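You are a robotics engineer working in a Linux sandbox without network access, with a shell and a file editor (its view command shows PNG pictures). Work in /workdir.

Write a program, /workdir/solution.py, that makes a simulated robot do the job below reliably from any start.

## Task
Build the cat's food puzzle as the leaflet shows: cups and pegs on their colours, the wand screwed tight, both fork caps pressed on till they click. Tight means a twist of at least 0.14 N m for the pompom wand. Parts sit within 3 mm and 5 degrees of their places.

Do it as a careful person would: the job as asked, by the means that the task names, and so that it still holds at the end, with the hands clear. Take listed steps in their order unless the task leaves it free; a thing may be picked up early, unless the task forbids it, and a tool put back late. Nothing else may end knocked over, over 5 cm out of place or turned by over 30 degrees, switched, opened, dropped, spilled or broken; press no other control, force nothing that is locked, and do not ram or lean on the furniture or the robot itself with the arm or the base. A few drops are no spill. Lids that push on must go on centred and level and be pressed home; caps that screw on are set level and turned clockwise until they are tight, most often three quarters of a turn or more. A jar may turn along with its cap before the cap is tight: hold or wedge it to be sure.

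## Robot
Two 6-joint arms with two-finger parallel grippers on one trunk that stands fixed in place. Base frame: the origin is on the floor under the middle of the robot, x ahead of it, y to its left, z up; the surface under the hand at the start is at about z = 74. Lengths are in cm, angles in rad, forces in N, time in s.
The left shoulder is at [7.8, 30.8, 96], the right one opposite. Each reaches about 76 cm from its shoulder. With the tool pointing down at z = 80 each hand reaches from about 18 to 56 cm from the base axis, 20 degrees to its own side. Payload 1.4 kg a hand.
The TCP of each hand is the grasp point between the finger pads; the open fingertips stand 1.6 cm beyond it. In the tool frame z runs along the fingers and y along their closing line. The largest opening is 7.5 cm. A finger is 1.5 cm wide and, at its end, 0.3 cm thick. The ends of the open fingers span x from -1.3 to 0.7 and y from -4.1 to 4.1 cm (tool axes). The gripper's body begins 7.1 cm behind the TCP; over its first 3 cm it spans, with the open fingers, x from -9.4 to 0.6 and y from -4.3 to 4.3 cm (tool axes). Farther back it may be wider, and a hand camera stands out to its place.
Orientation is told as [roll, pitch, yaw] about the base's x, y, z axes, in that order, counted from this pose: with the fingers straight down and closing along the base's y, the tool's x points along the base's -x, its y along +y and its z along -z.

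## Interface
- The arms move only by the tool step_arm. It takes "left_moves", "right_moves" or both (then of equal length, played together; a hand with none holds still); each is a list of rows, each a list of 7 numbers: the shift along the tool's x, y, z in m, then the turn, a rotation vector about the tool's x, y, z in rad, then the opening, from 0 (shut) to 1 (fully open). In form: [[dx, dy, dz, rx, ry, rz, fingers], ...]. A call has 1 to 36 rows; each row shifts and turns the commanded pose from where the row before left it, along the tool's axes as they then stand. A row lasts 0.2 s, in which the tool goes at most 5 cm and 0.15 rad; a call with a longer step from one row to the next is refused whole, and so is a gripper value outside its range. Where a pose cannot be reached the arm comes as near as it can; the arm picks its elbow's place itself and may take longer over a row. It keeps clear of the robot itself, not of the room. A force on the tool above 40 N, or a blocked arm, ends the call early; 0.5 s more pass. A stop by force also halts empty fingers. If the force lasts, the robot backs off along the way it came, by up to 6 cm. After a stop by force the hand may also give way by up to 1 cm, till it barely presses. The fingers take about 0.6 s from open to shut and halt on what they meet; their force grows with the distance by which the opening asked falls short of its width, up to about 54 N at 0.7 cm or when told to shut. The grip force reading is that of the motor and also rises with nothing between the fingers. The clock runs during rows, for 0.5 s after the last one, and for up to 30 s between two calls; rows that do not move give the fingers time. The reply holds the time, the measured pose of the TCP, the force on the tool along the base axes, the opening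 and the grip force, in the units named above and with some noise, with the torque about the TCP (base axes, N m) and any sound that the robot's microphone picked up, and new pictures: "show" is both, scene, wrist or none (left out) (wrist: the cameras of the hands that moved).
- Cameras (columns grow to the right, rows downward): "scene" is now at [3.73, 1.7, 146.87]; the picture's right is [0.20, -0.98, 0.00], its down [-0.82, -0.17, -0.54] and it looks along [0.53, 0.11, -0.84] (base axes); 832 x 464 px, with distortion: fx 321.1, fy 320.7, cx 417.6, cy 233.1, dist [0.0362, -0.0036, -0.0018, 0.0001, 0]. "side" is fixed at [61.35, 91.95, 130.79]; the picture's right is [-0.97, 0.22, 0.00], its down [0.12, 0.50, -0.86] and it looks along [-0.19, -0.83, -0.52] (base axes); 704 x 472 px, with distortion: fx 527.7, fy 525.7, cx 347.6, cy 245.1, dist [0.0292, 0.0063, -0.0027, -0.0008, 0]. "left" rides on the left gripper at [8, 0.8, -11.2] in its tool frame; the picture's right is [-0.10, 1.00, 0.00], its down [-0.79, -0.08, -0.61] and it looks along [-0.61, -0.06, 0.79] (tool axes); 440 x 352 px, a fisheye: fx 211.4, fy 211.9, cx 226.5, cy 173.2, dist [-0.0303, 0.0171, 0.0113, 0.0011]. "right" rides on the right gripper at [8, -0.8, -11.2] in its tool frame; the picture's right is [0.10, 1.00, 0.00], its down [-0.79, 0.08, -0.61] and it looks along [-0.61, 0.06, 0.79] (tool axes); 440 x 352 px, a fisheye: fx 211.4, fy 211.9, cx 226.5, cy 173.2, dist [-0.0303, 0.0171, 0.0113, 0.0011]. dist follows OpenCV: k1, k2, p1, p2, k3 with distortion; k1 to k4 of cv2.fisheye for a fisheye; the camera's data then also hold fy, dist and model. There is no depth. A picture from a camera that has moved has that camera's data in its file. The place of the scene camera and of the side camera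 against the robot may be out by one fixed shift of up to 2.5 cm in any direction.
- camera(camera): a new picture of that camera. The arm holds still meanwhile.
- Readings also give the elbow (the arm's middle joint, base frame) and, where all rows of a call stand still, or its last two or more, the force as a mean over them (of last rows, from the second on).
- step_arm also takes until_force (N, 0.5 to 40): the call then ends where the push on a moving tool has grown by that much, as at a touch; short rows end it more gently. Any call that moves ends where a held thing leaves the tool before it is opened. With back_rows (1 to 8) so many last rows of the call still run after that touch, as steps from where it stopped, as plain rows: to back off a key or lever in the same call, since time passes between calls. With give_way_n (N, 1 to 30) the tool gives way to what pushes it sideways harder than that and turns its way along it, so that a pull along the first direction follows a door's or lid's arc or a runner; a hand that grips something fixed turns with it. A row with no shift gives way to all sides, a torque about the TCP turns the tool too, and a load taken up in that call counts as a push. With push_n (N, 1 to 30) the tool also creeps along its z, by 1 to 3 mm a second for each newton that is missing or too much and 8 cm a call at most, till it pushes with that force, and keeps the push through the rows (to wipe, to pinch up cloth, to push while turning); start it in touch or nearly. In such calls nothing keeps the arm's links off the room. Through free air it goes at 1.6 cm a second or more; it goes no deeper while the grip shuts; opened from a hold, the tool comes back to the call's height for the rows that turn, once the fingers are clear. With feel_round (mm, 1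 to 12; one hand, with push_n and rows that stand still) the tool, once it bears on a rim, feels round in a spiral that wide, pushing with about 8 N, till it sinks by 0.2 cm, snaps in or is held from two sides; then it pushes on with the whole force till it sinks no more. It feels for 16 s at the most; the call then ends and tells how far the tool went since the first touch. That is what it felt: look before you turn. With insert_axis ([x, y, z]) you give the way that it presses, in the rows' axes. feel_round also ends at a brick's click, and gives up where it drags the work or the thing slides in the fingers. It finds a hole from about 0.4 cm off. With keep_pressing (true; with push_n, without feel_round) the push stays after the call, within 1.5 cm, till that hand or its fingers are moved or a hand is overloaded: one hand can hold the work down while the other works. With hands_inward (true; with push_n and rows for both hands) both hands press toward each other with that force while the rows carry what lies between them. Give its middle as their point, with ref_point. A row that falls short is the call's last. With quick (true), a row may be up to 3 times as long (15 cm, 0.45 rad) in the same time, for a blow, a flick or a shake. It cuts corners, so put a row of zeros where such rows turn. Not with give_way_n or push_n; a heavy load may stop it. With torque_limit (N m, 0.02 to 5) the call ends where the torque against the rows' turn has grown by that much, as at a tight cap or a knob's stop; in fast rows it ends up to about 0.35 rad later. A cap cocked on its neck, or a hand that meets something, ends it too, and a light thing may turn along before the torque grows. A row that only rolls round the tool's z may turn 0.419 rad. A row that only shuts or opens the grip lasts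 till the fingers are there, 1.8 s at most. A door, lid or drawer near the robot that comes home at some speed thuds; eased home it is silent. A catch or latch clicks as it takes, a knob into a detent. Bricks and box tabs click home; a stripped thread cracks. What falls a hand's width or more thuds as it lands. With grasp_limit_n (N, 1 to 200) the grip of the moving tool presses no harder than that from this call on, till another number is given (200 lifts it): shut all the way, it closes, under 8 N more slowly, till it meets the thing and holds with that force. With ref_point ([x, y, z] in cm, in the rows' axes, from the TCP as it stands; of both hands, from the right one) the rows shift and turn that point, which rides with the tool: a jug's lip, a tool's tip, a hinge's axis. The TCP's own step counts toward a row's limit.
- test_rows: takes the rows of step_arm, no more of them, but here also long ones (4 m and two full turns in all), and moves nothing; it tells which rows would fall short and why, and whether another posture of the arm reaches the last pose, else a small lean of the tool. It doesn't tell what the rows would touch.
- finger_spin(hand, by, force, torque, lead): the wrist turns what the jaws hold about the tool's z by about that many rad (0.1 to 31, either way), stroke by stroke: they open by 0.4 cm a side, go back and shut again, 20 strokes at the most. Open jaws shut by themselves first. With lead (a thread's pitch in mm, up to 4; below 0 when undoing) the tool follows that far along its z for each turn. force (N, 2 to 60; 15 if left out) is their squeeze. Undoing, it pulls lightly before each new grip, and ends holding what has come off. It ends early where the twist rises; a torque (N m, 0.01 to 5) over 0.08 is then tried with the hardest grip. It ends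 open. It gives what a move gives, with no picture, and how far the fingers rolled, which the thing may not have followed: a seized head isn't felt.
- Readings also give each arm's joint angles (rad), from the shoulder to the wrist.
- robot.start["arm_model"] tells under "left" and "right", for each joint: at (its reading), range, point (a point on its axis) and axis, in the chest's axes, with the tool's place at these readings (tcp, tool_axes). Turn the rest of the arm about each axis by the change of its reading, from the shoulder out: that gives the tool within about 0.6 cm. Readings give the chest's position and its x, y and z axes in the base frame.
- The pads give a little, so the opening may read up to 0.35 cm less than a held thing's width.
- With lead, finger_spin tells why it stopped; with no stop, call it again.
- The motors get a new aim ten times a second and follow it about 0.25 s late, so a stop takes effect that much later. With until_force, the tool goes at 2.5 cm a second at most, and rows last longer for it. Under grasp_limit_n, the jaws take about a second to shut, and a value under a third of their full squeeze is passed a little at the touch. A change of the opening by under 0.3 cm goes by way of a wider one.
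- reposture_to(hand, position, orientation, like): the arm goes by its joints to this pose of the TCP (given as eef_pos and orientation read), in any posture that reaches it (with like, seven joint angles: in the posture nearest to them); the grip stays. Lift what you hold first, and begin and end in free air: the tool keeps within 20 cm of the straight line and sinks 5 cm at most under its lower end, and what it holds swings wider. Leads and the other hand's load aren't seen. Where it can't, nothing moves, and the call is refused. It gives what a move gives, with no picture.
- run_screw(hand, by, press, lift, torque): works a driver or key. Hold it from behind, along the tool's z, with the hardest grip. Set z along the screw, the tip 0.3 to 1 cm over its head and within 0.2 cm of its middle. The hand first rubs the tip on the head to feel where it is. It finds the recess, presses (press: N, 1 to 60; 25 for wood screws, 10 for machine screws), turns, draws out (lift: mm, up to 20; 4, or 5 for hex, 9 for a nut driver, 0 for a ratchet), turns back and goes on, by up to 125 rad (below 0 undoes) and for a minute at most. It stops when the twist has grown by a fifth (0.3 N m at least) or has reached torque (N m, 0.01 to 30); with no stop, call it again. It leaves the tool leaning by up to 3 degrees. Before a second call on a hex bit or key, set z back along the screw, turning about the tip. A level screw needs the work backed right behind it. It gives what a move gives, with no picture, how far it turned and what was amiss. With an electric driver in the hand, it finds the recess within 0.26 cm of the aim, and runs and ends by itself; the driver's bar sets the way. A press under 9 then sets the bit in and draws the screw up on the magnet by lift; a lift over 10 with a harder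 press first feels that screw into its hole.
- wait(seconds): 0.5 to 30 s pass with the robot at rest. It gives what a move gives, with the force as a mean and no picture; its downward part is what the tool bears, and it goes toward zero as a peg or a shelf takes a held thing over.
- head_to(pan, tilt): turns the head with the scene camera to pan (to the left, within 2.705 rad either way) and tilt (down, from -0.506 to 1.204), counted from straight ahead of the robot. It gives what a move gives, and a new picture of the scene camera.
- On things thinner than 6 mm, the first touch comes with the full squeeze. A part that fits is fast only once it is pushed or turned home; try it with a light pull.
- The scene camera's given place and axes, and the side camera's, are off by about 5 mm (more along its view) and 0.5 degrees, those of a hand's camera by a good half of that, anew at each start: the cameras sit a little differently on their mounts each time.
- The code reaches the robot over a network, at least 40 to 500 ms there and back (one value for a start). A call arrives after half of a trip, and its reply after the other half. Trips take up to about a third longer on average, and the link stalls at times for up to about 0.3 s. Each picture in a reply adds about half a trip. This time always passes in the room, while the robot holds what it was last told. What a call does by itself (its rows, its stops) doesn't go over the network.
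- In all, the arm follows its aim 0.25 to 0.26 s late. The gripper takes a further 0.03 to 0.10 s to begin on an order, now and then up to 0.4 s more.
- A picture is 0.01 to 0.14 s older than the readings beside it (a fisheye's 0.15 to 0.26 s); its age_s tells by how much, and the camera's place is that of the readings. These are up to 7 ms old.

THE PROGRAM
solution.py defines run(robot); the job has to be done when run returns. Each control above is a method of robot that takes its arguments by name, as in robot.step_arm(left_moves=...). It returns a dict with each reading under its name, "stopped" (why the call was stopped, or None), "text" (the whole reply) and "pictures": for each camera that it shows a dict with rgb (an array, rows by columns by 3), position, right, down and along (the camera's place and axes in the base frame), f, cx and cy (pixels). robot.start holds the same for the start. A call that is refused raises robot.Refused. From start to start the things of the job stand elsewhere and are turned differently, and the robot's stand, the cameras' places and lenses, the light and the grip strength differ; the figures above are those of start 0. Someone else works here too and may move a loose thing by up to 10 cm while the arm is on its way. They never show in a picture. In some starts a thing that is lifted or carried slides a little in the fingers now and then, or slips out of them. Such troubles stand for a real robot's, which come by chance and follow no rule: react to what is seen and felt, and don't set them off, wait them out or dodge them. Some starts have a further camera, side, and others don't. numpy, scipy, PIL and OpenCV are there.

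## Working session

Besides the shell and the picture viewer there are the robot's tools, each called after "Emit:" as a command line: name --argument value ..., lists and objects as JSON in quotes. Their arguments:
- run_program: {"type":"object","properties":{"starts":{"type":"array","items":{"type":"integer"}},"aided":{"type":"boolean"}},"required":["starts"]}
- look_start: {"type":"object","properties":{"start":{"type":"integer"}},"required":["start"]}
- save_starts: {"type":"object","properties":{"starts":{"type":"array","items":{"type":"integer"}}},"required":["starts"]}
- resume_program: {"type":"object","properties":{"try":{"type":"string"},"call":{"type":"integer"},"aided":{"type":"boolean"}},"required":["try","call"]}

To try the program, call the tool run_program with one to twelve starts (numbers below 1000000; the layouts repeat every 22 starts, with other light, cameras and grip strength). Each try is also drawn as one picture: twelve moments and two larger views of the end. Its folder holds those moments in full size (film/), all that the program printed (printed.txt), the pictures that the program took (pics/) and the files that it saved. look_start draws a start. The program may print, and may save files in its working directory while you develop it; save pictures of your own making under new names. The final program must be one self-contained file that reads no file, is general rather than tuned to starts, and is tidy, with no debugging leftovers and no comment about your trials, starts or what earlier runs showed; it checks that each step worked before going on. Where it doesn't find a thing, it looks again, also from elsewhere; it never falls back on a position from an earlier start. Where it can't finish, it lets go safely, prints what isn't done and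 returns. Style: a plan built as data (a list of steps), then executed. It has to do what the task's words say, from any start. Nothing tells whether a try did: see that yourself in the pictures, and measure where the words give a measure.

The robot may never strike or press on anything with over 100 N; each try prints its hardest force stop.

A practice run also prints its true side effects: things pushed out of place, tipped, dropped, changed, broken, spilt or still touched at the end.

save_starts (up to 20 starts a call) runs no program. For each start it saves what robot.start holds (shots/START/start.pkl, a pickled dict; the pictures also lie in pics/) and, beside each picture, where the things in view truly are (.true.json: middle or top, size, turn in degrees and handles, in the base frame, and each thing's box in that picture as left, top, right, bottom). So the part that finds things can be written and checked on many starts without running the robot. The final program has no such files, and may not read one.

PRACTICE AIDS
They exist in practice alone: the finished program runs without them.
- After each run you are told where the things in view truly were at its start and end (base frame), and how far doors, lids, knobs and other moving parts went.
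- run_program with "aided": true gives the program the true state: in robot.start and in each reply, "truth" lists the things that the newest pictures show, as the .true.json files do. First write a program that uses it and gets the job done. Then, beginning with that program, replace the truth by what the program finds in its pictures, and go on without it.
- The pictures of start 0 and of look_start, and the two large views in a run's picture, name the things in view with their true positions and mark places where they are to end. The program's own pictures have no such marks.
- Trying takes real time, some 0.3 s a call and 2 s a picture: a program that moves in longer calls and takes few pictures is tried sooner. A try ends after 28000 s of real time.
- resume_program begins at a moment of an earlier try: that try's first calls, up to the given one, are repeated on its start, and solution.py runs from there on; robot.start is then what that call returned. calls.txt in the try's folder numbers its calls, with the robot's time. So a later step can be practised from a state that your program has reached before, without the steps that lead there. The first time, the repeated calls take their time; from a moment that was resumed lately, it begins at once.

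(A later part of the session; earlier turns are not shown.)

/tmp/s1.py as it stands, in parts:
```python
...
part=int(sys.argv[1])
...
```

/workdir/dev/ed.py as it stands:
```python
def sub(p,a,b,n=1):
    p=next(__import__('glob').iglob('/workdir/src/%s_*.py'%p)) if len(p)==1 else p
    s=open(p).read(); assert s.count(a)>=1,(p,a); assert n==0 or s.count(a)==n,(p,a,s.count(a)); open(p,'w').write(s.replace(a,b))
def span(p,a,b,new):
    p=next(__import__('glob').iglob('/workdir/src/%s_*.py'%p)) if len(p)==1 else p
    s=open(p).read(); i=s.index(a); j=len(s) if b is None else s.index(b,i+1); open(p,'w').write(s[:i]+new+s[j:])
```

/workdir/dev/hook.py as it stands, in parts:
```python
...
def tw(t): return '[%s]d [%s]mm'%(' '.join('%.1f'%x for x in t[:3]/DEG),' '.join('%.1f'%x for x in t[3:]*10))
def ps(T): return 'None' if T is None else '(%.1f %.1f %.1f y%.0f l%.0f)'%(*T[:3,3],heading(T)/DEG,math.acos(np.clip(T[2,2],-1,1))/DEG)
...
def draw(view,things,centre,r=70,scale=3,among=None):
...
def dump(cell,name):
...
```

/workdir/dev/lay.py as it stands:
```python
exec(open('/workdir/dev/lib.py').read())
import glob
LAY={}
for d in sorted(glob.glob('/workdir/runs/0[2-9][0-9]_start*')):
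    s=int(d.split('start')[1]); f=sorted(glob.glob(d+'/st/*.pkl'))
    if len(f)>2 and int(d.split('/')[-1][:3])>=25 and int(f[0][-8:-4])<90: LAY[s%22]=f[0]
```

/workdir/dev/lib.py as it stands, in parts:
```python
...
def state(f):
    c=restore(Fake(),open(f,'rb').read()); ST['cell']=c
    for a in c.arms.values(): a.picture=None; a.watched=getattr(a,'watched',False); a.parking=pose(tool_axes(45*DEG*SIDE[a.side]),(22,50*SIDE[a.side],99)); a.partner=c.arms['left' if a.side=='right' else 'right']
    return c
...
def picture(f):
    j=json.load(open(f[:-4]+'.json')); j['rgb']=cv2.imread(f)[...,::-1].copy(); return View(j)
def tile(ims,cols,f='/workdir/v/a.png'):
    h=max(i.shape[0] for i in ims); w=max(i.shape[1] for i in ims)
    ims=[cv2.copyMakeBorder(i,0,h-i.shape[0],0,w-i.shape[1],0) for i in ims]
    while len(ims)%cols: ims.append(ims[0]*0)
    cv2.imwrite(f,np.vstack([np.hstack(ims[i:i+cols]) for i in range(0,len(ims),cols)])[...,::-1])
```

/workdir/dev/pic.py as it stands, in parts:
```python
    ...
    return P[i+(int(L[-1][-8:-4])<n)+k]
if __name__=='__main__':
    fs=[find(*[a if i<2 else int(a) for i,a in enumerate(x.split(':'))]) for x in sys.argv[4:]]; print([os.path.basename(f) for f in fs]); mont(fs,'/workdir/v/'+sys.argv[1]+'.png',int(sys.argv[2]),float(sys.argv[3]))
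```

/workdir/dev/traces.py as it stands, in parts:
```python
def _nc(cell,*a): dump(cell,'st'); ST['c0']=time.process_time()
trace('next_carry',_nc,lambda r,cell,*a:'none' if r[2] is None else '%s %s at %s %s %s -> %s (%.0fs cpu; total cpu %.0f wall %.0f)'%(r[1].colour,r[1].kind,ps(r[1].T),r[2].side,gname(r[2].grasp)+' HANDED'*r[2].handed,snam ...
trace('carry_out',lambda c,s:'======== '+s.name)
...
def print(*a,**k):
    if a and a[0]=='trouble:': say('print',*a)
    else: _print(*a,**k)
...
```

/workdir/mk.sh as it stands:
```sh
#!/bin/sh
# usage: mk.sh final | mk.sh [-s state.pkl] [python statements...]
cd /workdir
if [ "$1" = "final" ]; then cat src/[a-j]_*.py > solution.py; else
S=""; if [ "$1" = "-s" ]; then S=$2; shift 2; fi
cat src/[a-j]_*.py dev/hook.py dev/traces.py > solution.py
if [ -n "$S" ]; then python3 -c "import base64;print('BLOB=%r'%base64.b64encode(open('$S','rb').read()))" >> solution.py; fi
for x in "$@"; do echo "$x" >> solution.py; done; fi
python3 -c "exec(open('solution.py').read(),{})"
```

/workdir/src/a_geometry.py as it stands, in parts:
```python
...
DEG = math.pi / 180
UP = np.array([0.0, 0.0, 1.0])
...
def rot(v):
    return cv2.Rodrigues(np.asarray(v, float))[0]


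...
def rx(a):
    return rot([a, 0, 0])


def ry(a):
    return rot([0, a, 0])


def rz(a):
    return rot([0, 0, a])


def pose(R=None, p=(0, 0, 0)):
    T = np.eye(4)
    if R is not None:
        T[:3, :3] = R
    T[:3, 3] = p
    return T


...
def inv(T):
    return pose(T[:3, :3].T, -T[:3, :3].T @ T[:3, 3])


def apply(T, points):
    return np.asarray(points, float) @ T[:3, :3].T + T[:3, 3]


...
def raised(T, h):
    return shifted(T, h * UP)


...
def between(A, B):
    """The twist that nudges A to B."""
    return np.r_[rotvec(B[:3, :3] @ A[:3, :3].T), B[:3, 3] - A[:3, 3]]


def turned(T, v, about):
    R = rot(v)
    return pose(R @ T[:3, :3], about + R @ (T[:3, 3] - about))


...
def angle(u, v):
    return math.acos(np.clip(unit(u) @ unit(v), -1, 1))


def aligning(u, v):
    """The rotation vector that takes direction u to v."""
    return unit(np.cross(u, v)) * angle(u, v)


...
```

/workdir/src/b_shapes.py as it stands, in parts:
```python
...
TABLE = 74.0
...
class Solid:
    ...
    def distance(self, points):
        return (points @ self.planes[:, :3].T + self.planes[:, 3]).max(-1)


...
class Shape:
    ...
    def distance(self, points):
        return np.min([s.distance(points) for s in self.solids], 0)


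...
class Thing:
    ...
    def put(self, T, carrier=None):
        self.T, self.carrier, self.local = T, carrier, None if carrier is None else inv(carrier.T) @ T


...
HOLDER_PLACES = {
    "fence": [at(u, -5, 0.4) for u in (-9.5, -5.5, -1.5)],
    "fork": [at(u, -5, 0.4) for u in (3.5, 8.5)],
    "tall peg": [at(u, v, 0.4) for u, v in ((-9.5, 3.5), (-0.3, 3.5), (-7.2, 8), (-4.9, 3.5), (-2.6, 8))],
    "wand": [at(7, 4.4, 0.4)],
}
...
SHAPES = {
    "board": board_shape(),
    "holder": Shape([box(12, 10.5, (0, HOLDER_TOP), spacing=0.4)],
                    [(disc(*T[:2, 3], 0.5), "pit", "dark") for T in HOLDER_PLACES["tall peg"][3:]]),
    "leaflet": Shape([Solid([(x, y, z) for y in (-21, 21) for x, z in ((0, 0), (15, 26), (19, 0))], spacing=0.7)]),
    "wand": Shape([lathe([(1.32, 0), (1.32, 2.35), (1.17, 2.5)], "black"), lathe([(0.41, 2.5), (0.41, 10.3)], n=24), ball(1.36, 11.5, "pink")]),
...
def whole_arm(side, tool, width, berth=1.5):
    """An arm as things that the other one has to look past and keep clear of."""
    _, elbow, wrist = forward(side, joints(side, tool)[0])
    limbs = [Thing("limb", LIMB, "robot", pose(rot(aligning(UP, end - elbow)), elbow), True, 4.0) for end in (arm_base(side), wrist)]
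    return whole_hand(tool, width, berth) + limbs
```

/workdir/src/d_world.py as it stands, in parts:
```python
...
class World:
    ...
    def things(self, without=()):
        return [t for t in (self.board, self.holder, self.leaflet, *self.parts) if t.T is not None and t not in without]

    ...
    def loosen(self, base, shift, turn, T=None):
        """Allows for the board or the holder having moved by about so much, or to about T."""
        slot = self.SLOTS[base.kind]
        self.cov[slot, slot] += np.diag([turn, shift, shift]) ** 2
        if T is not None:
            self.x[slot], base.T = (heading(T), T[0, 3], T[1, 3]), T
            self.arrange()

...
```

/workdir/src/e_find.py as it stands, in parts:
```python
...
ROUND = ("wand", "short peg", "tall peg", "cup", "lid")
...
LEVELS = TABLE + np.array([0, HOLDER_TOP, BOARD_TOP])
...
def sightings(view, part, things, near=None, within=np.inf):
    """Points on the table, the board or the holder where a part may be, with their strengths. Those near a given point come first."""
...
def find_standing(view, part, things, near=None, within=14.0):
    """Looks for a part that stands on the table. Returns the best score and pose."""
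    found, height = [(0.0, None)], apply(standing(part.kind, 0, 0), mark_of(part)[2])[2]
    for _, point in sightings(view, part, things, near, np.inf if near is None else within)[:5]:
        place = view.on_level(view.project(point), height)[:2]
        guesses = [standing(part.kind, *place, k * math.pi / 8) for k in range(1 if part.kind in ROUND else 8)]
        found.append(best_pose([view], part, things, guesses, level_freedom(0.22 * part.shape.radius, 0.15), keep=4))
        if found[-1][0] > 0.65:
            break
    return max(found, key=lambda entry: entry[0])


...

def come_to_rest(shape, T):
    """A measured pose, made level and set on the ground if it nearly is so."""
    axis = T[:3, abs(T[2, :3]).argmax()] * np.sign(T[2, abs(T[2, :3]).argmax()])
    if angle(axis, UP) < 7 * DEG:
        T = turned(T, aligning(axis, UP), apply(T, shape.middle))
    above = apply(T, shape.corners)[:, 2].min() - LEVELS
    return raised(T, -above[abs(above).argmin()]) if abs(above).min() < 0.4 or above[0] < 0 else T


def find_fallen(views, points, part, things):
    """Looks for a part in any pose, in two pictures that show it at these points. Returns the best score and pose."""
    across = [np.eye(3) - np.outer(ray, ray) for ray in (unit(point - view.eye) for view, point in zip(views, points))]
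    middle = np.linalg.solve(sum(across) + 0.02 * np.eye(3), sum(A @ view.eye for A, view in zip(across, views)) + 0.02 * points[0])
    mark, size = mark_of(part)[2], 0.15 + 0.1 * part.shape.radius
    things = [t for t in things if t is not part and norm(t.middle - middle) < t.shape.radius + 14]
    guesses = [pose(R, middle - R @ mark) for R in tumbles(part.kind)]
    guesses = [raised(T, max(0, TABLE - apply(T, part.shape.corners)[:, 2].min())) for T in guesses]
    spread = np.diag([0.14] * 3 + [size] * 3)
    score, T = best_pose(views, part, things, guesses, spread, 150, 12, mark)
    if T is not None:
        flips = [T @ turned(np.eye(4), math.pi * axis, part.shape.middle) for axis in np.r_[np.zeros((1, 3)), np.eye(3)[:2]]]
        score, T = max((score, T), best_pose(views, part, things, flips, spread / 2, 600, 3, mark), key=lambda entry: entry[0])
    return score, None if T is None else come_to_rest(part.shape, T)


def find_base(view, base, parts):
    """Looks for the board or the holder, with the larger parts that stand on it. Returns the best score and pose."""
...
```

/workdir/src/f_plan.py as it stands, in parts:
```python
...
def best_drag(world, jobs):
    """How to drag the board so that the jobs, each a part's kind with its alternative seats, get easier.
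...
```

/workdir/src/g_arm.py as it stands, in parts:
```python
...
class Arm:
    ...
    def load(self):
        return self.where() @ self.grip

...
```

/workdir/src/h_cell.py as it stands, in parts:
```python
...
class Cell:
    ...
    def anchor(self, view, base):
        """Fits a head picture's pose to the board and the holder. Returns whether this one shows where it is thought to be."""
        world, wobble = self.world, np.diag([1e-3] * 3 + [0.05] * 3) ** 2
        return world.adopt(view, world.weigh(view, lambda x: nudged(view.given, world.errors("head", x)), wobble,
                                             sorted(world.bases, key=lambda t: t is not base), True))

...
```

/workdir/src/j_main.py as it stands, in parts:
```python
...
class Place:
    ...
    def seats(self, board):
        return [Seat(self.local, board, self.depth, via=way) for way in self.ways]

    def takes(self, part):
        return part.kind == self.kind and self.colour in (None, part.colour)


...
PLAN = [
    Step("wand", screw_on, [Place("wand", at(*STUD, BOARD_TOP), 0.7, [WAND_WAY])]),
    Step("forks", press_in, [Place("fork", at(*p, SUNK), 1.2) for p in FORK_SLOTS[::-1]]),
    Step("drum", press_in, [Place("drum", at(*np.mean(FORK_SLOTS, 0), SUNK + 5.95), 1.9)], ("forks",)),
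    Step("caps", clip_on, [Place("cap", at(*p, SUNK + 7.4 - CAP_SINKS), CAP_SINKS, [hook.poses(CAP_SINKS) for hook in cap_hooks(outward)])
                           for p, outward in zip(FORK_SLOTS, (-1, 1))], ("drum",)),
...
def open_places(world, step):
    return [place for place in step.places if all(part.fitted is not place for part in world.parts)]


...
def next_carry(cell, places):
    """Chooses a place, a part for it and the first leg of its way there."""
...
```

```bash
cd /workdir && cat > /tmp/s2.py <<'EOF'
exec(open('/workdir/dev/lay.py').read())
ims=[]
for L in (0,4,16,19):
    f=LAY[L]; d=f.split('/st/')[0]; n=int(f[-8:-4]); c=state(f); w=c.world
    pics=[p for p in sorted(glob.glob(d+'/pics/*_scene.png')) if int(p.split('/')[-1].split('_')[0])<=n]
    v=picture(pics[-1]); v.hands=[t for a in c.arms.values() for t in whole_arm(a.side,a.parking,7.5)]
    c.anchor(v,w.board)
    print(L,[(p.kind,ps(p.T),p.carrier and p.carrier.kind) for p in w.parts if p.kind=='short peg'])
    loose=[p for p in w.parts if p.kind not in HOLDER_PLACES]
    for p in loose: p.T=None
    for p in loose:
        s,T=find_standing(v,p,w.things()); p.T=T if s>0.2 else None
        if p.kind=='short peg': print(s,ps(T),[(round(a,2),b) for a,b in sightings(v,p,w.things())[:4]])
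    ims.append(draw(v,loose,None,0,2,w.things())[60:760,250:1400])
tile([cv2.resize(i,None,fx=.8,fy=.8,interpolation=cv2.INTER_AREA) for i in ims],2)
EOF
python3 /tmp/s2.py
```

```text
0 [('short peg', '(77.7 -35.1 74.8 y176 l90)', None), ('short peg', '(69.2 -1.0 74.8 y-30 l90)', None)]
0.8038938110418218 (72.1 -34.4 74.0 y-3 l0) [(np.float32(0.26), array([ 73.4, -35.2,  75.2])), (np.float32(0.25), array([71. , -1.3, 75.2])), (np.float32(0.06), array([56.31, -0.94, 77.6 ])), (np.float32(0.05), array([ 49.58, -24.41,  76.8 ]))]
0.7653293634393259 (69.8 -1.4 74.0 y-2 l0) [(np.float32(0.25), array([71. , -1.3, 75.2])), (np.float32(0.06), array([56.31, -0.94, 77.6 ])), (np.float32(0.05), array([ 49.58, -24.41,  76.8 ])), (np.float32(0.05), array([ 48.99, -16.2 ,  76.8 ]))]
4 [('short peg', '(71.8 -42.0 74.8 y21 l90)', None), ('short peg', '(58.4 -27.5 74.8 y38 l90)', None)]
0.7550459826161598 (72.3 -41.3 74.0 y-8 l0) [(np.float32(0.26), array([ 73.4, -42.1,  75.2])), (np.float32(0.21), array([ 60.5, -25.3,  75.2])), (np.float32(0.05), array([55.99,  4.86, 77.6 ])), (np.float32(0.04), array([27.8, 22.4, 75.2]))]
0.5197366166440488 (51.5 5.1 74.0 y4 l0) [(np.float32(0.21), array([ 60.5, -25.3,  75.2])), (np.float32(0.05), array([55.99,  4.86, 77.6 ])), (np.float32(0.04), array([27.8, 22.4, 75.2])), (np.float32(0.04), array([ 47.51, -32.62,  76.8 ]))]
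16 [('short peg', '(66.3 -12.0 74.0 y13 l0)', None), ('short peg', '(43.6 -37.5 74.8 y-109 l90)', None)]
0.749672830434931 (66.2 -12.5 74.0 y-10 l0) [(np.float32(0.27), array([ 67.4, -12.7,  75.2])), (np.float32(0.26), array([ 42.5, -39.4,  75.2])), (np.float32(0.05), array([56.22, 10.36, 77.6 ])), (np.float32(0.04), array([60.57, 10.94, 77.6 ]))]
0.5352070571090632 (60.4 11.1 74.0 y-8 l0) [(np.float32(0.26), array([ 42.5, -39.4,  75.2])), (np.float32(0.05), array([56.22, 10.36, 77.6 ])), (np.float32(0.04), array([60.57, 10.94, 77.6 ])), (np.float32(0.04), array([ 44.53, -17.68,  76.8 ]))]
19 [('short peg', '(72.1 -4.3 74.8 y-156 l90)', None), ('short peg', '(66.6 -11.3 74.8 y17 l90)', None)]
0.7242847160122206 (66.6 -6.5 74.0 y-5 l0) [(np.float32(0.25), array([67.7, -6.7, 75.2])), (np.float32(0.24), array([ 66.8, -11.8,  75.2])), (np.float32(0.05), array([52.77,  0.51, 77.6 ])), (np.float32(0.05), array([ 53.64, -31.15,  76.8 ]))]
0.5748091718364579 (52.8 0.9 74.0 y-1 l0) [(np.float32(0.25), array([ 67.1, -11.8,  75.2])), (np.float32(0.05), array([52.77,  0.51, 77.6 ])), (np.float32(0.05), array([ 53.64, -31.15,  76.8 ])), (np.float32(0.05), array([ 54.23, -27.05,  76.8 ]))]
```

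View /workdir/v/a.png

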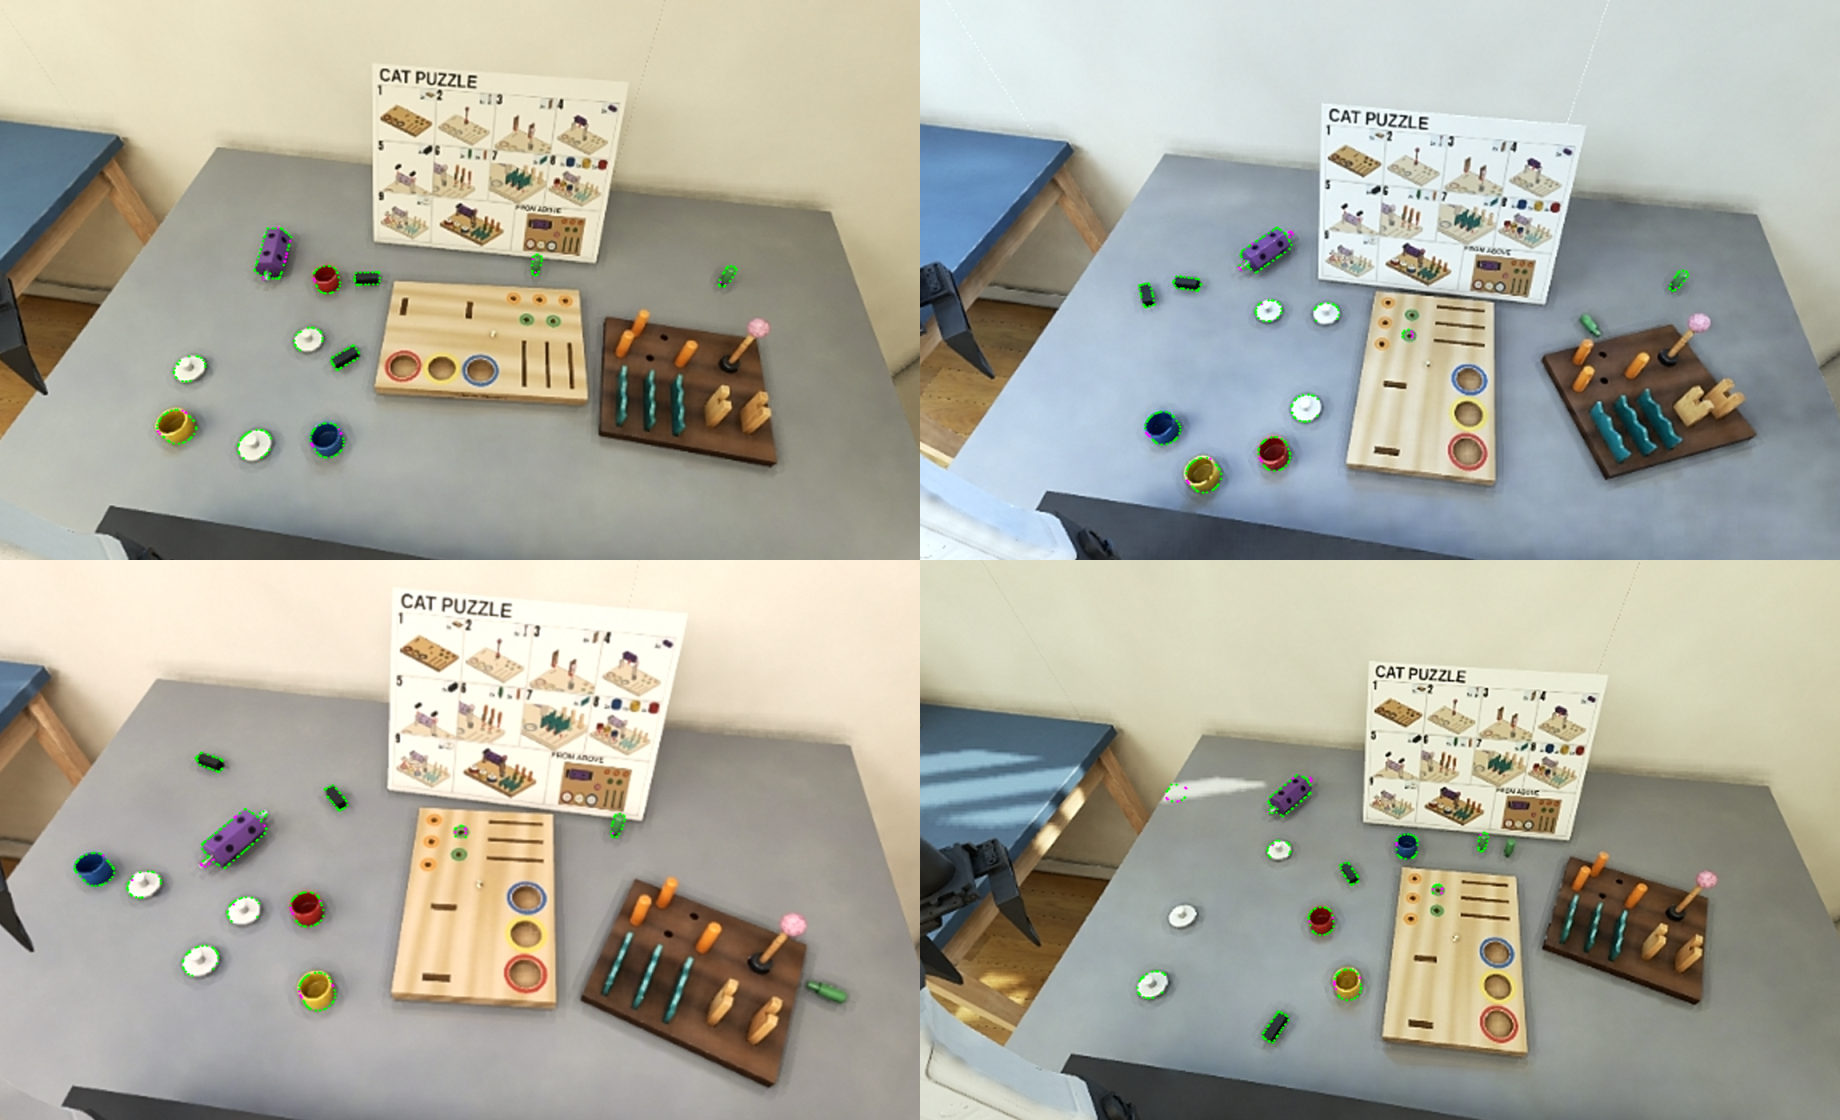

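```bash
cd /workdir && ls shots | tr '\n' ' '; python3 - <<'EOF'
import json,glob
j=json.load(open(glob.glob('/workdir/shots/4/pics/*scene.true.json')[0]))
print(str(j)[:1500])
for s in range(22):
    f=glob.glob('/workdir/shots/%d/pics/*.true.json'%s)
    d={}
    for x in f:
        j=json.load(open(x))
        for t in (j if isinstance(j,list) else j.get('things',[])): d[t['name']]=t
    print(s,[(k,t.get('centre') or t.get('middle'),t.get('tilt')) for k,t in d.items() if 'green' in k or 'short' in k])
EOF
```

```text
0 1 10 11 12 13 14 15 16 17 18 19 2 20 21 22 23 24 25 3 4 5 6 7 8 9 {'time_s': 0.0, 'things': [{'name': 'puzzle board', 'centre': [44.4, 0.6, 75.6], 'size': [32.0, 21.0, 3.3], 'yaw': 2.0, 'tilt': 0, 'foot_top_z': [74.0, 77.3], 'box': [364, 159, 460, 282]}, {'name': 'treat cup', 'centre': [28.3, 21.4, 75.5], 'size': [4.2, 4.2, 3.0], 'yaw': -96.0, 'tilt': 0, 'foot_top_z': [74.0, 77.0], 'box': [303, 270, 326, 293]}, {'name': 'cup lid', 'centre': [54.9, 19.7, 75.5], 'size': [4.5, 4.5, 3.0], 'yaw': -29.0, 'tilt': 0, 'foot_top_z': [74.0, 77.0], 'box': [324, 176, 342, 191]}, {'name': 'treat cup', 'centre': [23.8, 30.4, 75.5], 'size': [4.2, 4.2, 3.0], 'yaw': 46.0, 'tilt': 0, 'foot_top_z': [74.0, 77.0], 'box': [256, 292, 282, 315]}, {'name': 'cup lid', 'centre': [36.3, 18.7, 75.5], 'size': [4.5, 4.5, 3.0], 'yaw': 125.0, 'tilt': 0, 'foot_top_z': [74.0, 77.0], 'box': [321, 240, 341, 258]}, {'name': 'treat cup', 'centre': [29.6, 38.8, 75.5], 'size': [4.2, 4.2, 3.0], 'yaw': 50.0, 'tilt': 0, 'foot_top_z': [74.0, 77.0], 'box': [221, 267, 248, 290]}, {'name': 'cup lid', 'centre': [53.9, 30.0, 75.5], 'size': [4.5, 4.5, 3.0], 'yaw': 147.0, 'tilt': 0, 'foot_top_z': [74.0, 77.0], 'box': [284, 181, 302, 196]}, {'name': 'wavy fence', 'centre': [38.4, -26.6, 76.6], 'size': [0.6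, 8.4, 4.4], 'yaw': -66.0, 'tilt': 0, 'foot_top_z': [74.4, 78.8], 'box': [513, 213, 540, 250]}, {'name': 'wavy fence', 'centre': [40.1, -30.3, 76.6], 'size': [0.6, 8.4, 4.4], 'yaw': -66.0, 'tilt': 0, 'foot_top_z': [74.4, 78.8], 'box': [528, 206, 556, 243]}, {'name': 'wavy fence', 'centre': [4
0 [('short peg', [71.7, -34.4, 76.2], 0)]
1 [('short peg', [31.1, -11.6, 76.2], 0)]
2 [('short peg', [70.5, 14.2, 76.2], 0)]
3 [('short peg', [50.1, -11.8, 74.8], 90)]
4 [('short peg', [59.5, -26.5, 74.8], 90)]
5 [('short peg', [65.7, -1.4, 76.2], 0)]
6 [('short peg', [37.7, 9.5, 76.2], 0)]
7 [('short peg', [74.1, -41.7, 76.2], 0)]
8 [('short peg', [67.1, -47.4, 76.2], 0)]
9 [('short peg', [59.9, -43.0, 76.2], 0)]
10 [('short peg', [29.5, -4.1, 76.2], 0)]
11 [('short peg', [38.3, -20.8, 76.2], 0)]
12 [('short peg', [36.8, -37.2, 76.2], 0)]
13 [('short peg', [35.8, -25.0, 76.2], 0)]
14 [('short peg', [64.0, 10.6, 76.2], 0)]
15 [('short peg', [42.7, -16.1, 76.2], 0)]
16 [('short peg', [44.5, -39.5, 74.8], 90)]
17 [('short peg', [41.8, -7.2, 76.2], 0)]
18 [('short peg', [69.1, -2.1, 76.2], 0)]
19 [('short peg', [66.9, -12.4, 76.2], 0)]
20 [('short peg', [31.3, 2.3, 76.2], 0)]
21 [('short peg', [66.7, -27.3, 76.2], 0)]
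```

```bash
cd /workdir && python3 - <<'EOF'
import sys; sys.path.insert(0,'/workdir/dev')
from ed import *
sub('e',"""    for _, point in sightings(view, part, things, near, np.inf if near is None else within)[:5]:
""","""    seen = sightings(view, part, things, near, np.inf if near is None else within)
    for point in [point for strength, point in seen if strength > 0.04 and point[2] < TABLE + 1.5][:12 if part.kind in ROUND else 6]:
""")
span('e',"def come_to_rest","def find_fallen",'''def come_to_rest(part, T):
    """A measured pose, made level and set on the ground if it nearly is so."""
    if part.kind == "drum":
        T = max((T @ pose(rx(k * 60 * DEG)) for k in range(6)), key=lambda spun: spun[2, 2])
    axis = T[:3, abs(T[2, :3]).argmax()] * np.sign(T[2, abs(T[2, :3]).argmax()])
    if angle(axis, UP) < 7 * DEG:
        T = turned(T, aligning(axis, UP), apply(T, part.shape.middle))
    above = apply(T, part.shape.corners)[:, 2].min() - LEVELS
    return raised(T, -above[abs(above).argmin()]) if abs(above).min() < 0.4 or above[0] < 0 else T


''')
sub('e',"come_to_rest(part.shape, T)","come_to_rest(part, T)")
EOF
(python3 /tmp/s1.py 0 > /tmp/s1a 2>&1 & python3 /tmp/s1.py 1 > /tmp/s1b 2>&1; wait); cat /tmp/s1a /tmp/s1b | sed 's/| cp 0.[6-9][0-9] //g; s/| ld 0.[6-9][0-9] //g'
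```

```text
0 s/025_start0 cpu 12 b 0.83 1.9 | h 0.82 2.2 | dm 0.79 | sg 0.80 !5.7 | sg 0.77 !1.1
2 /026_start24 cpu 12 b 0.84 0.9 | h 0.87 0.8 | dm 0.69 !4.8 | sg 0.74 | sg 0.77 !1.1
4 /026_start26 cpu 12 b 0.86 0.7 | h 0.82 1.1 | dm 0.75 | sg 0.76 !1.1 | sg 0.22 !3.9
6 s/025_start6 cpu 12 b 0.82 1.4 | h 0.86 1.5 | dm 0.83 | cp 0.30 | sg 0.78 | sg 0.68 !0.9
8 s/025_start8 cpu 12 b 0.87 1.2 | h 0.85 1.4 | dm 0.86 | sg 0.74 !5.9 | sg 0.66
11 /026_start11 cpu 12 b 0.79 3.5 | h 0.83 3.7 | dm 0.84 | sg 0.73 !5.1 | sg 0.36 !5.0
13 /026_start13 cpu 12 b 0.82 0.3 | h 0.82 0.7 | dm 0.77 | sg 0.67 !5.2 | sg 0.79 !0.9
16 /026_start16 cpu 12 b 0.89 2.3 | h 0.79 2.2 | dm 0.78 !0.5 !0.5 !0.4 !0.7 !0.6 | sg 0.75 !0.5 | sg 0.29 !3.6
18 /026_start18 cpu 12 b 0.86 3.4 | h 0.82 4.0 | dm 0.85 | sg 0.79 !4.8 | sg 0.73 !5.2
20 /026_start20 cpu 12 b 0.87 1.3 | h 0.84 1.2 | dm 0.72 !0.6 !0.5 !0.4 | sg 0.80 !0.6 | sg 0.78 !0.9
1 s/028_start1 cpu 11 b 0.86 1.1 | h 0.80 1.2 | dm 0.57 | sg 0.85 | sg 0.72
3 s/025_start3 cpu 11 b 0.88 0.7 | h 0.84 0.4 | dm 0.85 | sg 0.80 !1.1 | sg 0.36 !3.8
5 s/025_start5 cpu 13 b 0.85 0.3 | h 0.84 0.5 | dm 0.82 | ld 0.55 | sg 0.72 !0.7 | sg 0.75 !5.9
7 /026_start29 cpu 11 b 0.81 1.7 | h 0.83 1.7 | dm 0.80 | sg 0.83 | sg 0.80 !5.0
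9 s/025_start9 cpu 12 b 0.87 2.6 | h 0.82 2.4 | dm 0.64 !0.5 | sg 0.84 | sg 0.47 !4.2
12 /025_start12 cpu 13 b 0.84 1.5 | h 0.82 1.1 | dm 0.46 !0.5 | sg 0.76 !0.9 | sg 0.77
15 /026_start15 cpu 12 b 0.86 1.3 | h 0.83 1.4 | dm 0.78 | sg 0.75 !0.9 | sg 0.79 !5.1
17 /028_start17 cpu 12 b 0.87 0.7 | h 0.80 0.7 | dm 0.81 | sg 0.67 | sg 0.81
19 /026_start19 cpu 13 b 0.81 1.0 | h 0.83 1.4 | dm 0.83 | ld 0.45 !29.0 | sg 0.72 !4.9 | sg 0.57 !1.0
21 /028_start21 cpu 11 b 0.77 2.0 | h 0.85 125.4 | dm 0.85 | sg 0.84 | sg 0.76
```

```bash
cd /workdir && cat > dev/mklay.py <<'EOF'
exec(open('/workdir/dev/lay.py').read())
import sys
os.makedirs('/workdir/dev/L',exist_ok=True); os.chdir('/workdir/dev')
for L in sorted(LAY)[int(sys.argv[1])::2]:
    f=LAY[L]; d=f.split('/st/')[0]; n=int(f[-8:-4]); c=state(f); w=c.world
    pics=[p for p in sorted(glob.glob(d+'/pics/*_scene.png')) if int(p.split('/')[-1].split('_')[0])<=n]
    v=picture(pics[-1]); v.hands=[]
    w.last_seen={}; c.shunned=[]
    for t in (w.board,w.holder,w.leaflet,*w.parts): t.berth=0.0
    if L==21:
        s,T=find_base(v,w.holder,w.parts); w.loosen(w.holder,2,.1,T); c.anchor(v,w.holder)
    c.anchor(v,w.board)
    loose=[p for p in w.parts if p.kind not in HOLDER_PLACES]
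    for p in loose: p.T=None
    for p in loose:
        s,T=find_standing(v,p,w.things()); p.put(T)
        if s<.4 and p.kind=='short peg':
            pt=sightings(v,p,w.things())[0][1]; R=rz(1.0*L)@ry(math.pi/2); p.put(pose(R,np.r_[pt[:2],74.78]-R@p.shape.middle))
    ST['n']=L; dump(c,'L')
EOF
(python3 dev/mklay.py 0 & python3 dev/mklay.py 1; wait)
cat > dev/feas.py <<'EOF'
exec(open('/workdir/dev/lib.py').read())
import sys
def sim(c,steps=None):
    w=c.world; out=[]
    for step in PLAN:
        if steps and step.name not in steps: continue
        for _ in range(12):
            places=open_places(w,step)
            if not places: break
            t0=time.process_time(); place,part,leg=next_carry(c,places); dt=time.process_time()-t0
            if leg is None:
                place=places[0]; part=next(p for p in w.parts if place.takes(p) and not p.fitted)
                out.append('NONE(%s %s)'%(part.kind,ps(part.T))); part.put(w.board.T@place.local,w.board); part.fitted=place; continue
            part.put(leg.seat.T,leg.seat.carrier)
            done=leg.seat.local is place.local
            if done: part.fitted=place
            out.append(part.kind[0]+part.kind[-1]+leg.side[0].upper()+('' if done else '>')+('H' if leg.handed else '')+('(%.0f)'%dt if dt>4 else ''))
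    return out
if __name__=='__main__':
  for L in eval(sys.argv[1]):
    f='/workdir/dev/L/%04d.pkl'%L
    if not os.path.exists(f): continue
    c=state(f); w=c.world; t0=time.process_time(); dr=[]
    jobs=[(place.kind,place.seats(w.board)) for step in PLAN for place in step.places if place.kind in ("wand","fork","drum","cap","fence")]
    for _ in range(3):
        drag=best_drag(w,jobs)
        if drag is None: break
        dr.append(tw(between(drag[2][0],drag[2][-1]))); w.loosen(w.board,0,0,drag[2][-1])
    t1=time.process_time(); out=sim(c)
    print(L,'drag %.0fs'%(t1-t0),dr,'cpu %.0f'%(time.process_time()-t1),' '.join(out),flush=True)
EOF
(timeout 560 python3 dev/feas.py 'range(0,22,2)' > /tmp/fa 2>&1 & timeout 560 python3 dev/feas.py 'range(1,22,2)' > /tmp/fb 2>&1; wait); cat /tmp/fa /tmp/fb
```

```text
Still running in the background as job /tmp/bash_jobs.1000/1d4e7aa6b51f (pid 8838).
```

```bash
cat /tmp/fa /tmp/fb; cat /tmp/bash_jobs.1000/1d4e7aa6b51f/stderr | tail
```

```text
0 drag 12s ['[0.0 0.0 5.7]d [-45.2 10.4 0.0]mm'] cpu 51 wdR fkR>(8) fkL fkR dmL cpL cpL sgR(4) sgR(4) tgR tgR tgR feR feR feR cpL(8) cpL(7) cpL ldL(6) ldL(5) ldL
2 drag 8s ['[0.0 0.0 4.2]d [-25.7 7.2 0.0]mm'] cpu 45 wdR fkL fkR> fkL dmL cpL(5) cpL> cpL sgL sgL tgL tgL tgL feR feR feR cpL(6) cpL(5) cpL ldL(5) ldL ldL
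4 drag 19s ['[0.0 0.0 -16.1]d [-50.0 -19.9 0.0]mm'] cpu 100 wdR fkR fkR dmL cpL cpL>(13) cpL sgR(12) sgRH(26) tgR tgR tgR feR feR feR cpL(11) cpL(9) cpL ldL(8) ldL(5) ldL
6 drag 5s [] cpu 37 wdR fkR fkR> fkL dmL cpL cpL sgL(7) sgL(4) tgR tgR tgR feL feR feR cpL(5) cpL(5) cpL ldL ldL ldL
8 drag 4s [] cpu 45 wdR fkR fkR dmL cpR(4) cpL>(4) cpR sgR(6) sgR tgR tgR tgR feR feR feR cpL(4) cpL(5) cpR ldL ldL ldL
12 drag 12s ['[0.0 0.0 11.9]d [-31.2 -4.6 0.0]mm'] cpu 46 wdR fkL fkR> fkL dmL cpL(8) cpL>(4) cpL sgR sgR tgR tgL tgR feR feR feR cpL(7) cpL(5) cpL ldL(5) ldL ldL
16 drag 16s ['[0.0 0.0 -21.3]d [-67.1 -26.5 0.0]mm'] cpu 79 wdR fkR fkR dmL cpL>(6) cpL NONE(cap (72.0 56.6 74.0 y163 l0)) sgR(5) sgRH(19) tgL tgR tgR feR feR feR cpL(11) cpL(9) cpL ldL(10) ldL(7) ldL
1 drag 16s ['[0.0 0.0 6.0]d [-52.8 48.3 0.0]mm'] cpu 54 wdR fkR>(8) fkL fkR> fkL dmL cpL cpL sgR sgR tgR tgR tgR feR feR feR cpL(8) cpL(6) cpL ldL(7) ldL(4) ldL
3 drag 9s ['[0.0 0.0 -1.0]d [-49.9 -1.7 0.0]mm'] cpu 57 wdR fkL fkR> fkL dmL cpL cpL sgR(6) sgR(9) tgR tgR tgR feR feR feR cpL(8) cpL(6) cpL ldL(7) ldL(5) ldL
5 drag 12s ['[0.0 0.0 -0.3]d [-50.0 -0.5 0.0]mm'] cpu 37 wdL fkL fkL dmL cpL cpL sgL sgR tgL tgL tgL feL feL feR cpL(7) cpL(6) cpL ldL(5) ldL ldL
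7 drag 15s ['[0.0 0.0 31.1]d [-57.7 -2.5 0.0]mm'] cpu 56 wdR fkR> fkL fkR dmL> dmL cpL cpL>(10) cpL sgR(6) sgR tgR tgR tgR feR feR feR cpL(8) cpL(6) cpL ldL(7) ldL(5) ldL
9 drag 21s ['[0.0 0.0 -1.0]d [-44.5 -22.5 0.0]mm'] cpu 54 wdR fkR fkR dmL cpL cpL sgR(9) sgR(4) tgR tgR tgR feR feR feR cpL(8) cpL(7) cpL ldL(5) ldL ldL
11 drag 11s ['[0.0 0.0 18.5]d [-28.0 -3.8 0.0]mm'] cpu 110 wdR fkR>(4) fkL fkR dmL cpL(12) cpL sgR(9) tgR(17) tgR(15) tgR(13) NONE(short peg (64.1 -16.2 74.8 y-90 l90)) feR feR feR cpL(6) cpL(5) cpR ldL(5) ldL ldL
13 drag 4s [] cpu 52 wdR fkR fkR dmL cpL cpL sgR(9) sgR(4) tgR tgR tgR feR feR feR cpL(7) cpL(7) cpL ldL(6) ldL(5) ldL
```

```bash
cd /workdir && cat > dev/fall.py <<'EOF'
exec(open('/workdir/dev/feas.py').read().split("if __name__")[0])
rng=np.random.default_rng(int(sys.argv[1]))
def rest(kind,R,xy,z=TABLE):
    sh=SHAPES[kind]; hull=ConvexHull(sh.corners); com=sh.middle
    d=R.T@-UP
    eq=np.unique(np.round(hull.equations,4),axis=0)
    # stable faces: com projects inside
    ok=[e for e in eq if (hull.equations[:,:3]@(com-(e[:3]@com+e[3])*e[:3])+hull.equations[:,3]).max()<2e-3 and 
        (lambda P:len(P)>=3 and np.ptp(P,axis=0).max()>0.9)(sh.corners[abs(sh.corners@e[:3]+e[3])<3e-3])]
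    e=max(ok,key=lambda e:e[:3]@d/(-(e[:3]@com+e[3])))
    R=rot(aligning(R@e[:3],-UP))@R
    T=pose(R,np.r_[xy,0]-R@com); return raised(T,z-apply(T,sh.corners)[:,2].min())
for kind in sys.argv[2].split(','):
  kind=kind.replace('_',' ')
  for k in range(6):
    L=rng.choice([0,1,3,5,6,8,9,13]); c=state('/workdir/dev/L/%04d.pkl'%L); w=c.world
    jobs=None
    for step in PLAN:
        for place in step.places:
            p=next(p for p in w.parts if place.takes(p) and not p.fitted)
            if place.kind==kind: break
            p.put(w.board.T@place.local,w.board); p.fitted=place
        if place.kind==kind: break
    while True:
        xy=rng.uniform((28,-35),(58,35)); T=rest(kind,Rotation.random(random_state=rng).as_matrix(),xy)
        if min(t.shape.distance(apply(inv(t.T),apply(T,p.shape.corners))).min() for t in w.things([p]))>0.3: break
    p.put(T); 
    for q in w.parts:
        if q.kind==kind and q is not p and not q.fitted: q.T=None; q.carrier=None
    out=[]
    for _ in range(4):
        t0=time.process_time(); pl,part,leg=next_carry(c,[place]); dt=time.process_time()-t0
        if leg is None: out.append('NONE(%.0f)'%dt); break
        out.append('%s %s%s->%s(%.0f)'%(leg.side[0],gname_(leg.grasp) if 0 else 't%.0f'%(math.acos(-(p.T@leg.turn@leg.grasp.G)[2,2])/DEG),'H'*leg.handed,'goal' if leg.seat.local is place.local else 'rest',dt))
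        p.put(leg.seat.T,leg.seat.carrier)
        if leg.seat.local is place.local: break
    print(kind,L,ps(T),np.round(T[2,:3],1),out,flush=True)
EOF
(timeout 500 python3 dev/fall.py 1 wand,fork,fence,cup > /tmp/fa 2>&1 & timeout 500 python3 dev/fall.py 2 cap,lid,tall_peg,drum,short_peg > /tmp/fb 2>&1; wait); cat /tmp/fa /tmp/fb
```

```text
wand 5 (42.2 16.4 75.3 y-100 l90) [0.9 0.5 0. ] ['r t17->goal(3)']
wand 6 (47.8 -3.2 75.3 y-18 l90) [-0.5 -0.9  0. ] ['l t45->goal(3)']
wand 5 (26.2 15.1 75.3 y35 l90) [-0.3  1.   0. ] ['l t30->goal(2)']
wand 6 (48.3 4.7 75.3 y128 l90) [ 0.9 -0.5  0. ] ['l t38->goal(3)']
wand 9 (27.7 23.4 75.3 y-111 l90) [-0.3 -1.  -0. ] ['l t16->goal(4)']
wand 9 (45.2 23.7 75.3 y-28 l90) [ 0.7 -0.7 -0. ] ['l t16->goal(3)']
fork 8 (36.8 25.9 74.5 y-86 l90) [-1.  0.  0.] ['l t0H->goal(3)']
fork 9 (37.6 34.8 74.5 y167 l90) [-1. -0.  0.] ['l t15H->goal(2)']
fork 13 (31.0 -24.5 74.5 y52 l90) [-1. -0.  0.] ['r t0H->goal(3)']
fork 9 (46.9 19.5 74.5 y87 l90) [-1. -0.  0.] ['l t15H->goal(3)']
Traceback (most recent call last):
  File "/workdir/dev/fall.py", line 34, in <module>
    out.append('%s %s%s->%s(%.0f)'%(leg.side[0],gname_(leg.grasp) if 0 else 't%.0f'%(math.acos(-(p.T@leg.turn@leg.grasp.G)[2,2])/DEG),'H'*leg.handed,'goal' if leg.seat.local is place.local else 'rest',dt))
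                                                                                     ~~~~~~~~~^^^^^^^^^^^^^^^^^^^^^^^^^^^^^^^^^^
ValueError: math domain error
Traceback (most recent call last):
  File "/workdir/dev/fall.py", line 34, in <module>
    out.append('%s %s%s->%s(%.0f)'%(leg.side[0],gname_(leg.grasp) if 0 else 't%.0f'%(math.acos(-(p.T@leg.turn@leg.grasp.G)[2,2])/DEG),'H'*leg.handed,'goal' if leg.seat.local is place.local else 'rest',dt))
                                                                                     ~~~~~~~~~^^^^^^^^^^^^^^^^^^^^^^^^^^^^^^^^^^
ValueError: math domain error
```

```bash
cd /workdir && sed -i 's/math.acos(-(p.T@leg.turn@leg.grasp.G)\[2,2\])/angle((p.T@leg.turn@leg.grasp.G)[:3,2],-UP)/' dev/fall.py
(timeout 500 python3 dev/fall.py 1 fence,cup,drum,short_peg > /tmp/fa 2>&1 & timeout 500 python3 dev/fall.py 2 cap,lid,tall_peg > /tmp/fb 2>&1; wait); cat /tmp/fa /tmp/fb
```

```text
fence 5 (40.8 -32.6 74.3 y-175 l90) [-1.  0. -0.] ['r t0H->goal(1)']
fence 6 (53.1 2.9 74.3 y-80 l90) [-1.  0.  0.] ['NONE(1)']
fence 0 (53.8 26.4 78.4 y28 l180) [-0.  0. -1.] ['l t20H->goal(2)']
fence 8 (51.3 24.9 74.3 y-153 l90) [ 1. -0. -0.] ['NONE(1)']
fence 13 (46.8 27.7 74.3 y-8 l90) [ 1. -0. -0.] ['l t15H->rest(7)', 'r t10->goal(0)']
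fence 13 (53.2 -20.7 74.3 y-79 l90) [-1.  0. -0.] ['r t15H->goal(2)']
cup 1 (37.5 13.4 77.0 y33 l180) [ 0.  0. -1.] ['r t30H->goal(10)']
cup 5 (33.9 34.7 77.0 y-7 l180) [ 0. -0. -1.] ['r t55H->goal(21)']
cup 13 (47.0 23.3 76.0 y71 l89) [ 0.7 -0.8  0. ] ['l t14H->goal(22)']
cup 9 (31.3 -22.3 76.0 y178 l89) [-0.9  0.3  0. ] ['r t34->rest(6)', 'l t37->goal(1)']
cup 1 (49.7 20.2 76.0 y96 l89) [-0.8  0.6  0. ] ['l t17H->goal(6)']
cup 13 (51.6 -14.3 74.0 y-27 l0) [-0. -0.  1.] ['r t20->goal(1)']
drum 5 (36.9 24.3 76.1 y-108 l0) [ 0. -0.  1.] ['l t0->goal(0)']
drum 5 (46.3 -32.6 76.1 y117 l60) [-0.   0.9  0.5] ['r t45H->goal(13)']
drum 0 (32.6 0.7 76.1 y-154 l120) [-0.  -0.9 -0.5] ['NONE(0)']
drum 13 (56.6 20.8 76.1 y158 l180) [-0.  0. -1.] ['NONE(0)']
drum 0 (30.9 16.9 76.1 y156 l120) [ 0.  -0.9 -0.5] ['NONE(0)']
drum 0 (29.9 -28.5 76.1 y-178 l0) [ 0. -0.  1.] ['l t30->goal(2)']
short peg 1 (36.6 27.8 74.8 y44 l90) [-0.9  0.5 -0. ] ['l t2H->goal(51)']
short peg 5 (28.8 23.8 74.8 y4 l90) [-0.9  0.5 -0. ] ['r t38H->goal(87)']
short peg 9 (58.7 -32.9 74.8 y-31 l90) [0.8 0.6 0. ] ['r t45->goal(28)']
short peg 1 (29.2 -31.5 74.8 y157 l90) [0.1 1.  0. ] ['r t36->goal(47)']
short peg 1 (39.1 -21.8 74.8 y-64 l90) [-0.9  0.5 -0. ] ['r t45->goal(8)']
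short peg 3 (27.4 24.7 74.8 y-130 l90) [-0.1 -1.  -0. ] ['NONE(28)']
cap 9 (37.0 22.0 75.5 y-73 l180) [ 0. -0. -1.] ['l t0H->goal(18)']
cap 3 (29.7 -15.8 75.5 y-121 l180) [-0.  0. -1.] ['r t0H->goal(13)']
cap 8 (40.0 8.9 74.8 y129 l90) [-1.  0. -0.] ['r t37H->rest(25)', 'l t10->rest(3)', 'r t44->goal(0)']
cap 8 (48.4 24.4 74.0 y-22 l0) [ 0. -0.  1.] ['l t0->rest(2)', 'r t44->goal(0)']
cap 5 (38.3 2.3 74.8 y53 l90) [1. 0. 0.] ['l t10H->rest(23)', 'NONE(3)']
cap 9 (41.7 27.8 74.0 y46 l0) [-0. -0.  1.] ['l t50->goal(2)']
lid 0 (35.9 12.9 76.4 y89 l129) [ 0.3 -0.7 -0.6] ['r t25H->goal(11)']
lid 9 (43.8 18.7 76.4 y-64 l129) [ 0.2 -0.7 -0.6] ['l t21H->goal(17)']
lid 13 (54.0 20.6 74.0 y131 l0) [-0.  0.  1.] ['l t30->goal(0)']
lid 13 (43.8 19.5 76.4 y141 l130) [ 0.1  0.8 -0.6] ['l t6H->goal(13)']
lid 8 (54.2 11.4 76.4 y-39 l129) [ 0.4 -0.6 -0.6] ['l t21H->goal(6)']
lid 6 (35.6 -35.2 76.4 y-158 l130) [-0.6  0.5 -0.6] ['r t6H->goal(5)']
tall peg 6 (31.1 -34.9 74.8 y155 l90) [1.  0.1 0. ] ['r t27->goal(42)']
tall peg 5 (26.9 19.7 74.8 y-123 l90) [ 1.  -0.1  0. ] ['NONE(22)']
tall peg 5 (29.5 28.8 74.8 y-150 l90) [ 0.3 -1.   0. ] ['r t45->rest(56)', 'l t44->goal(1)']
tall peg 3 (36.4 16.8 74.8 y-178 l90) [ 1.  -0.1 -0. ] ['l t24->goal(42)']
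tall peg 8 (44.1 12.3 74.8 y-83 l90) [ 1.  -0.3  0. ] ['l t15H->goal(10)']
tall peg 6 (53.4 4.5 74.8 y180 l90) [ 0.1 -1.   0. ] ['NONE(16)']
```

```bash
cd /workdir && cp -r src /tmp/src_030 && ./mk.sh 'CAP=3000'
```

```text
(no output)
```

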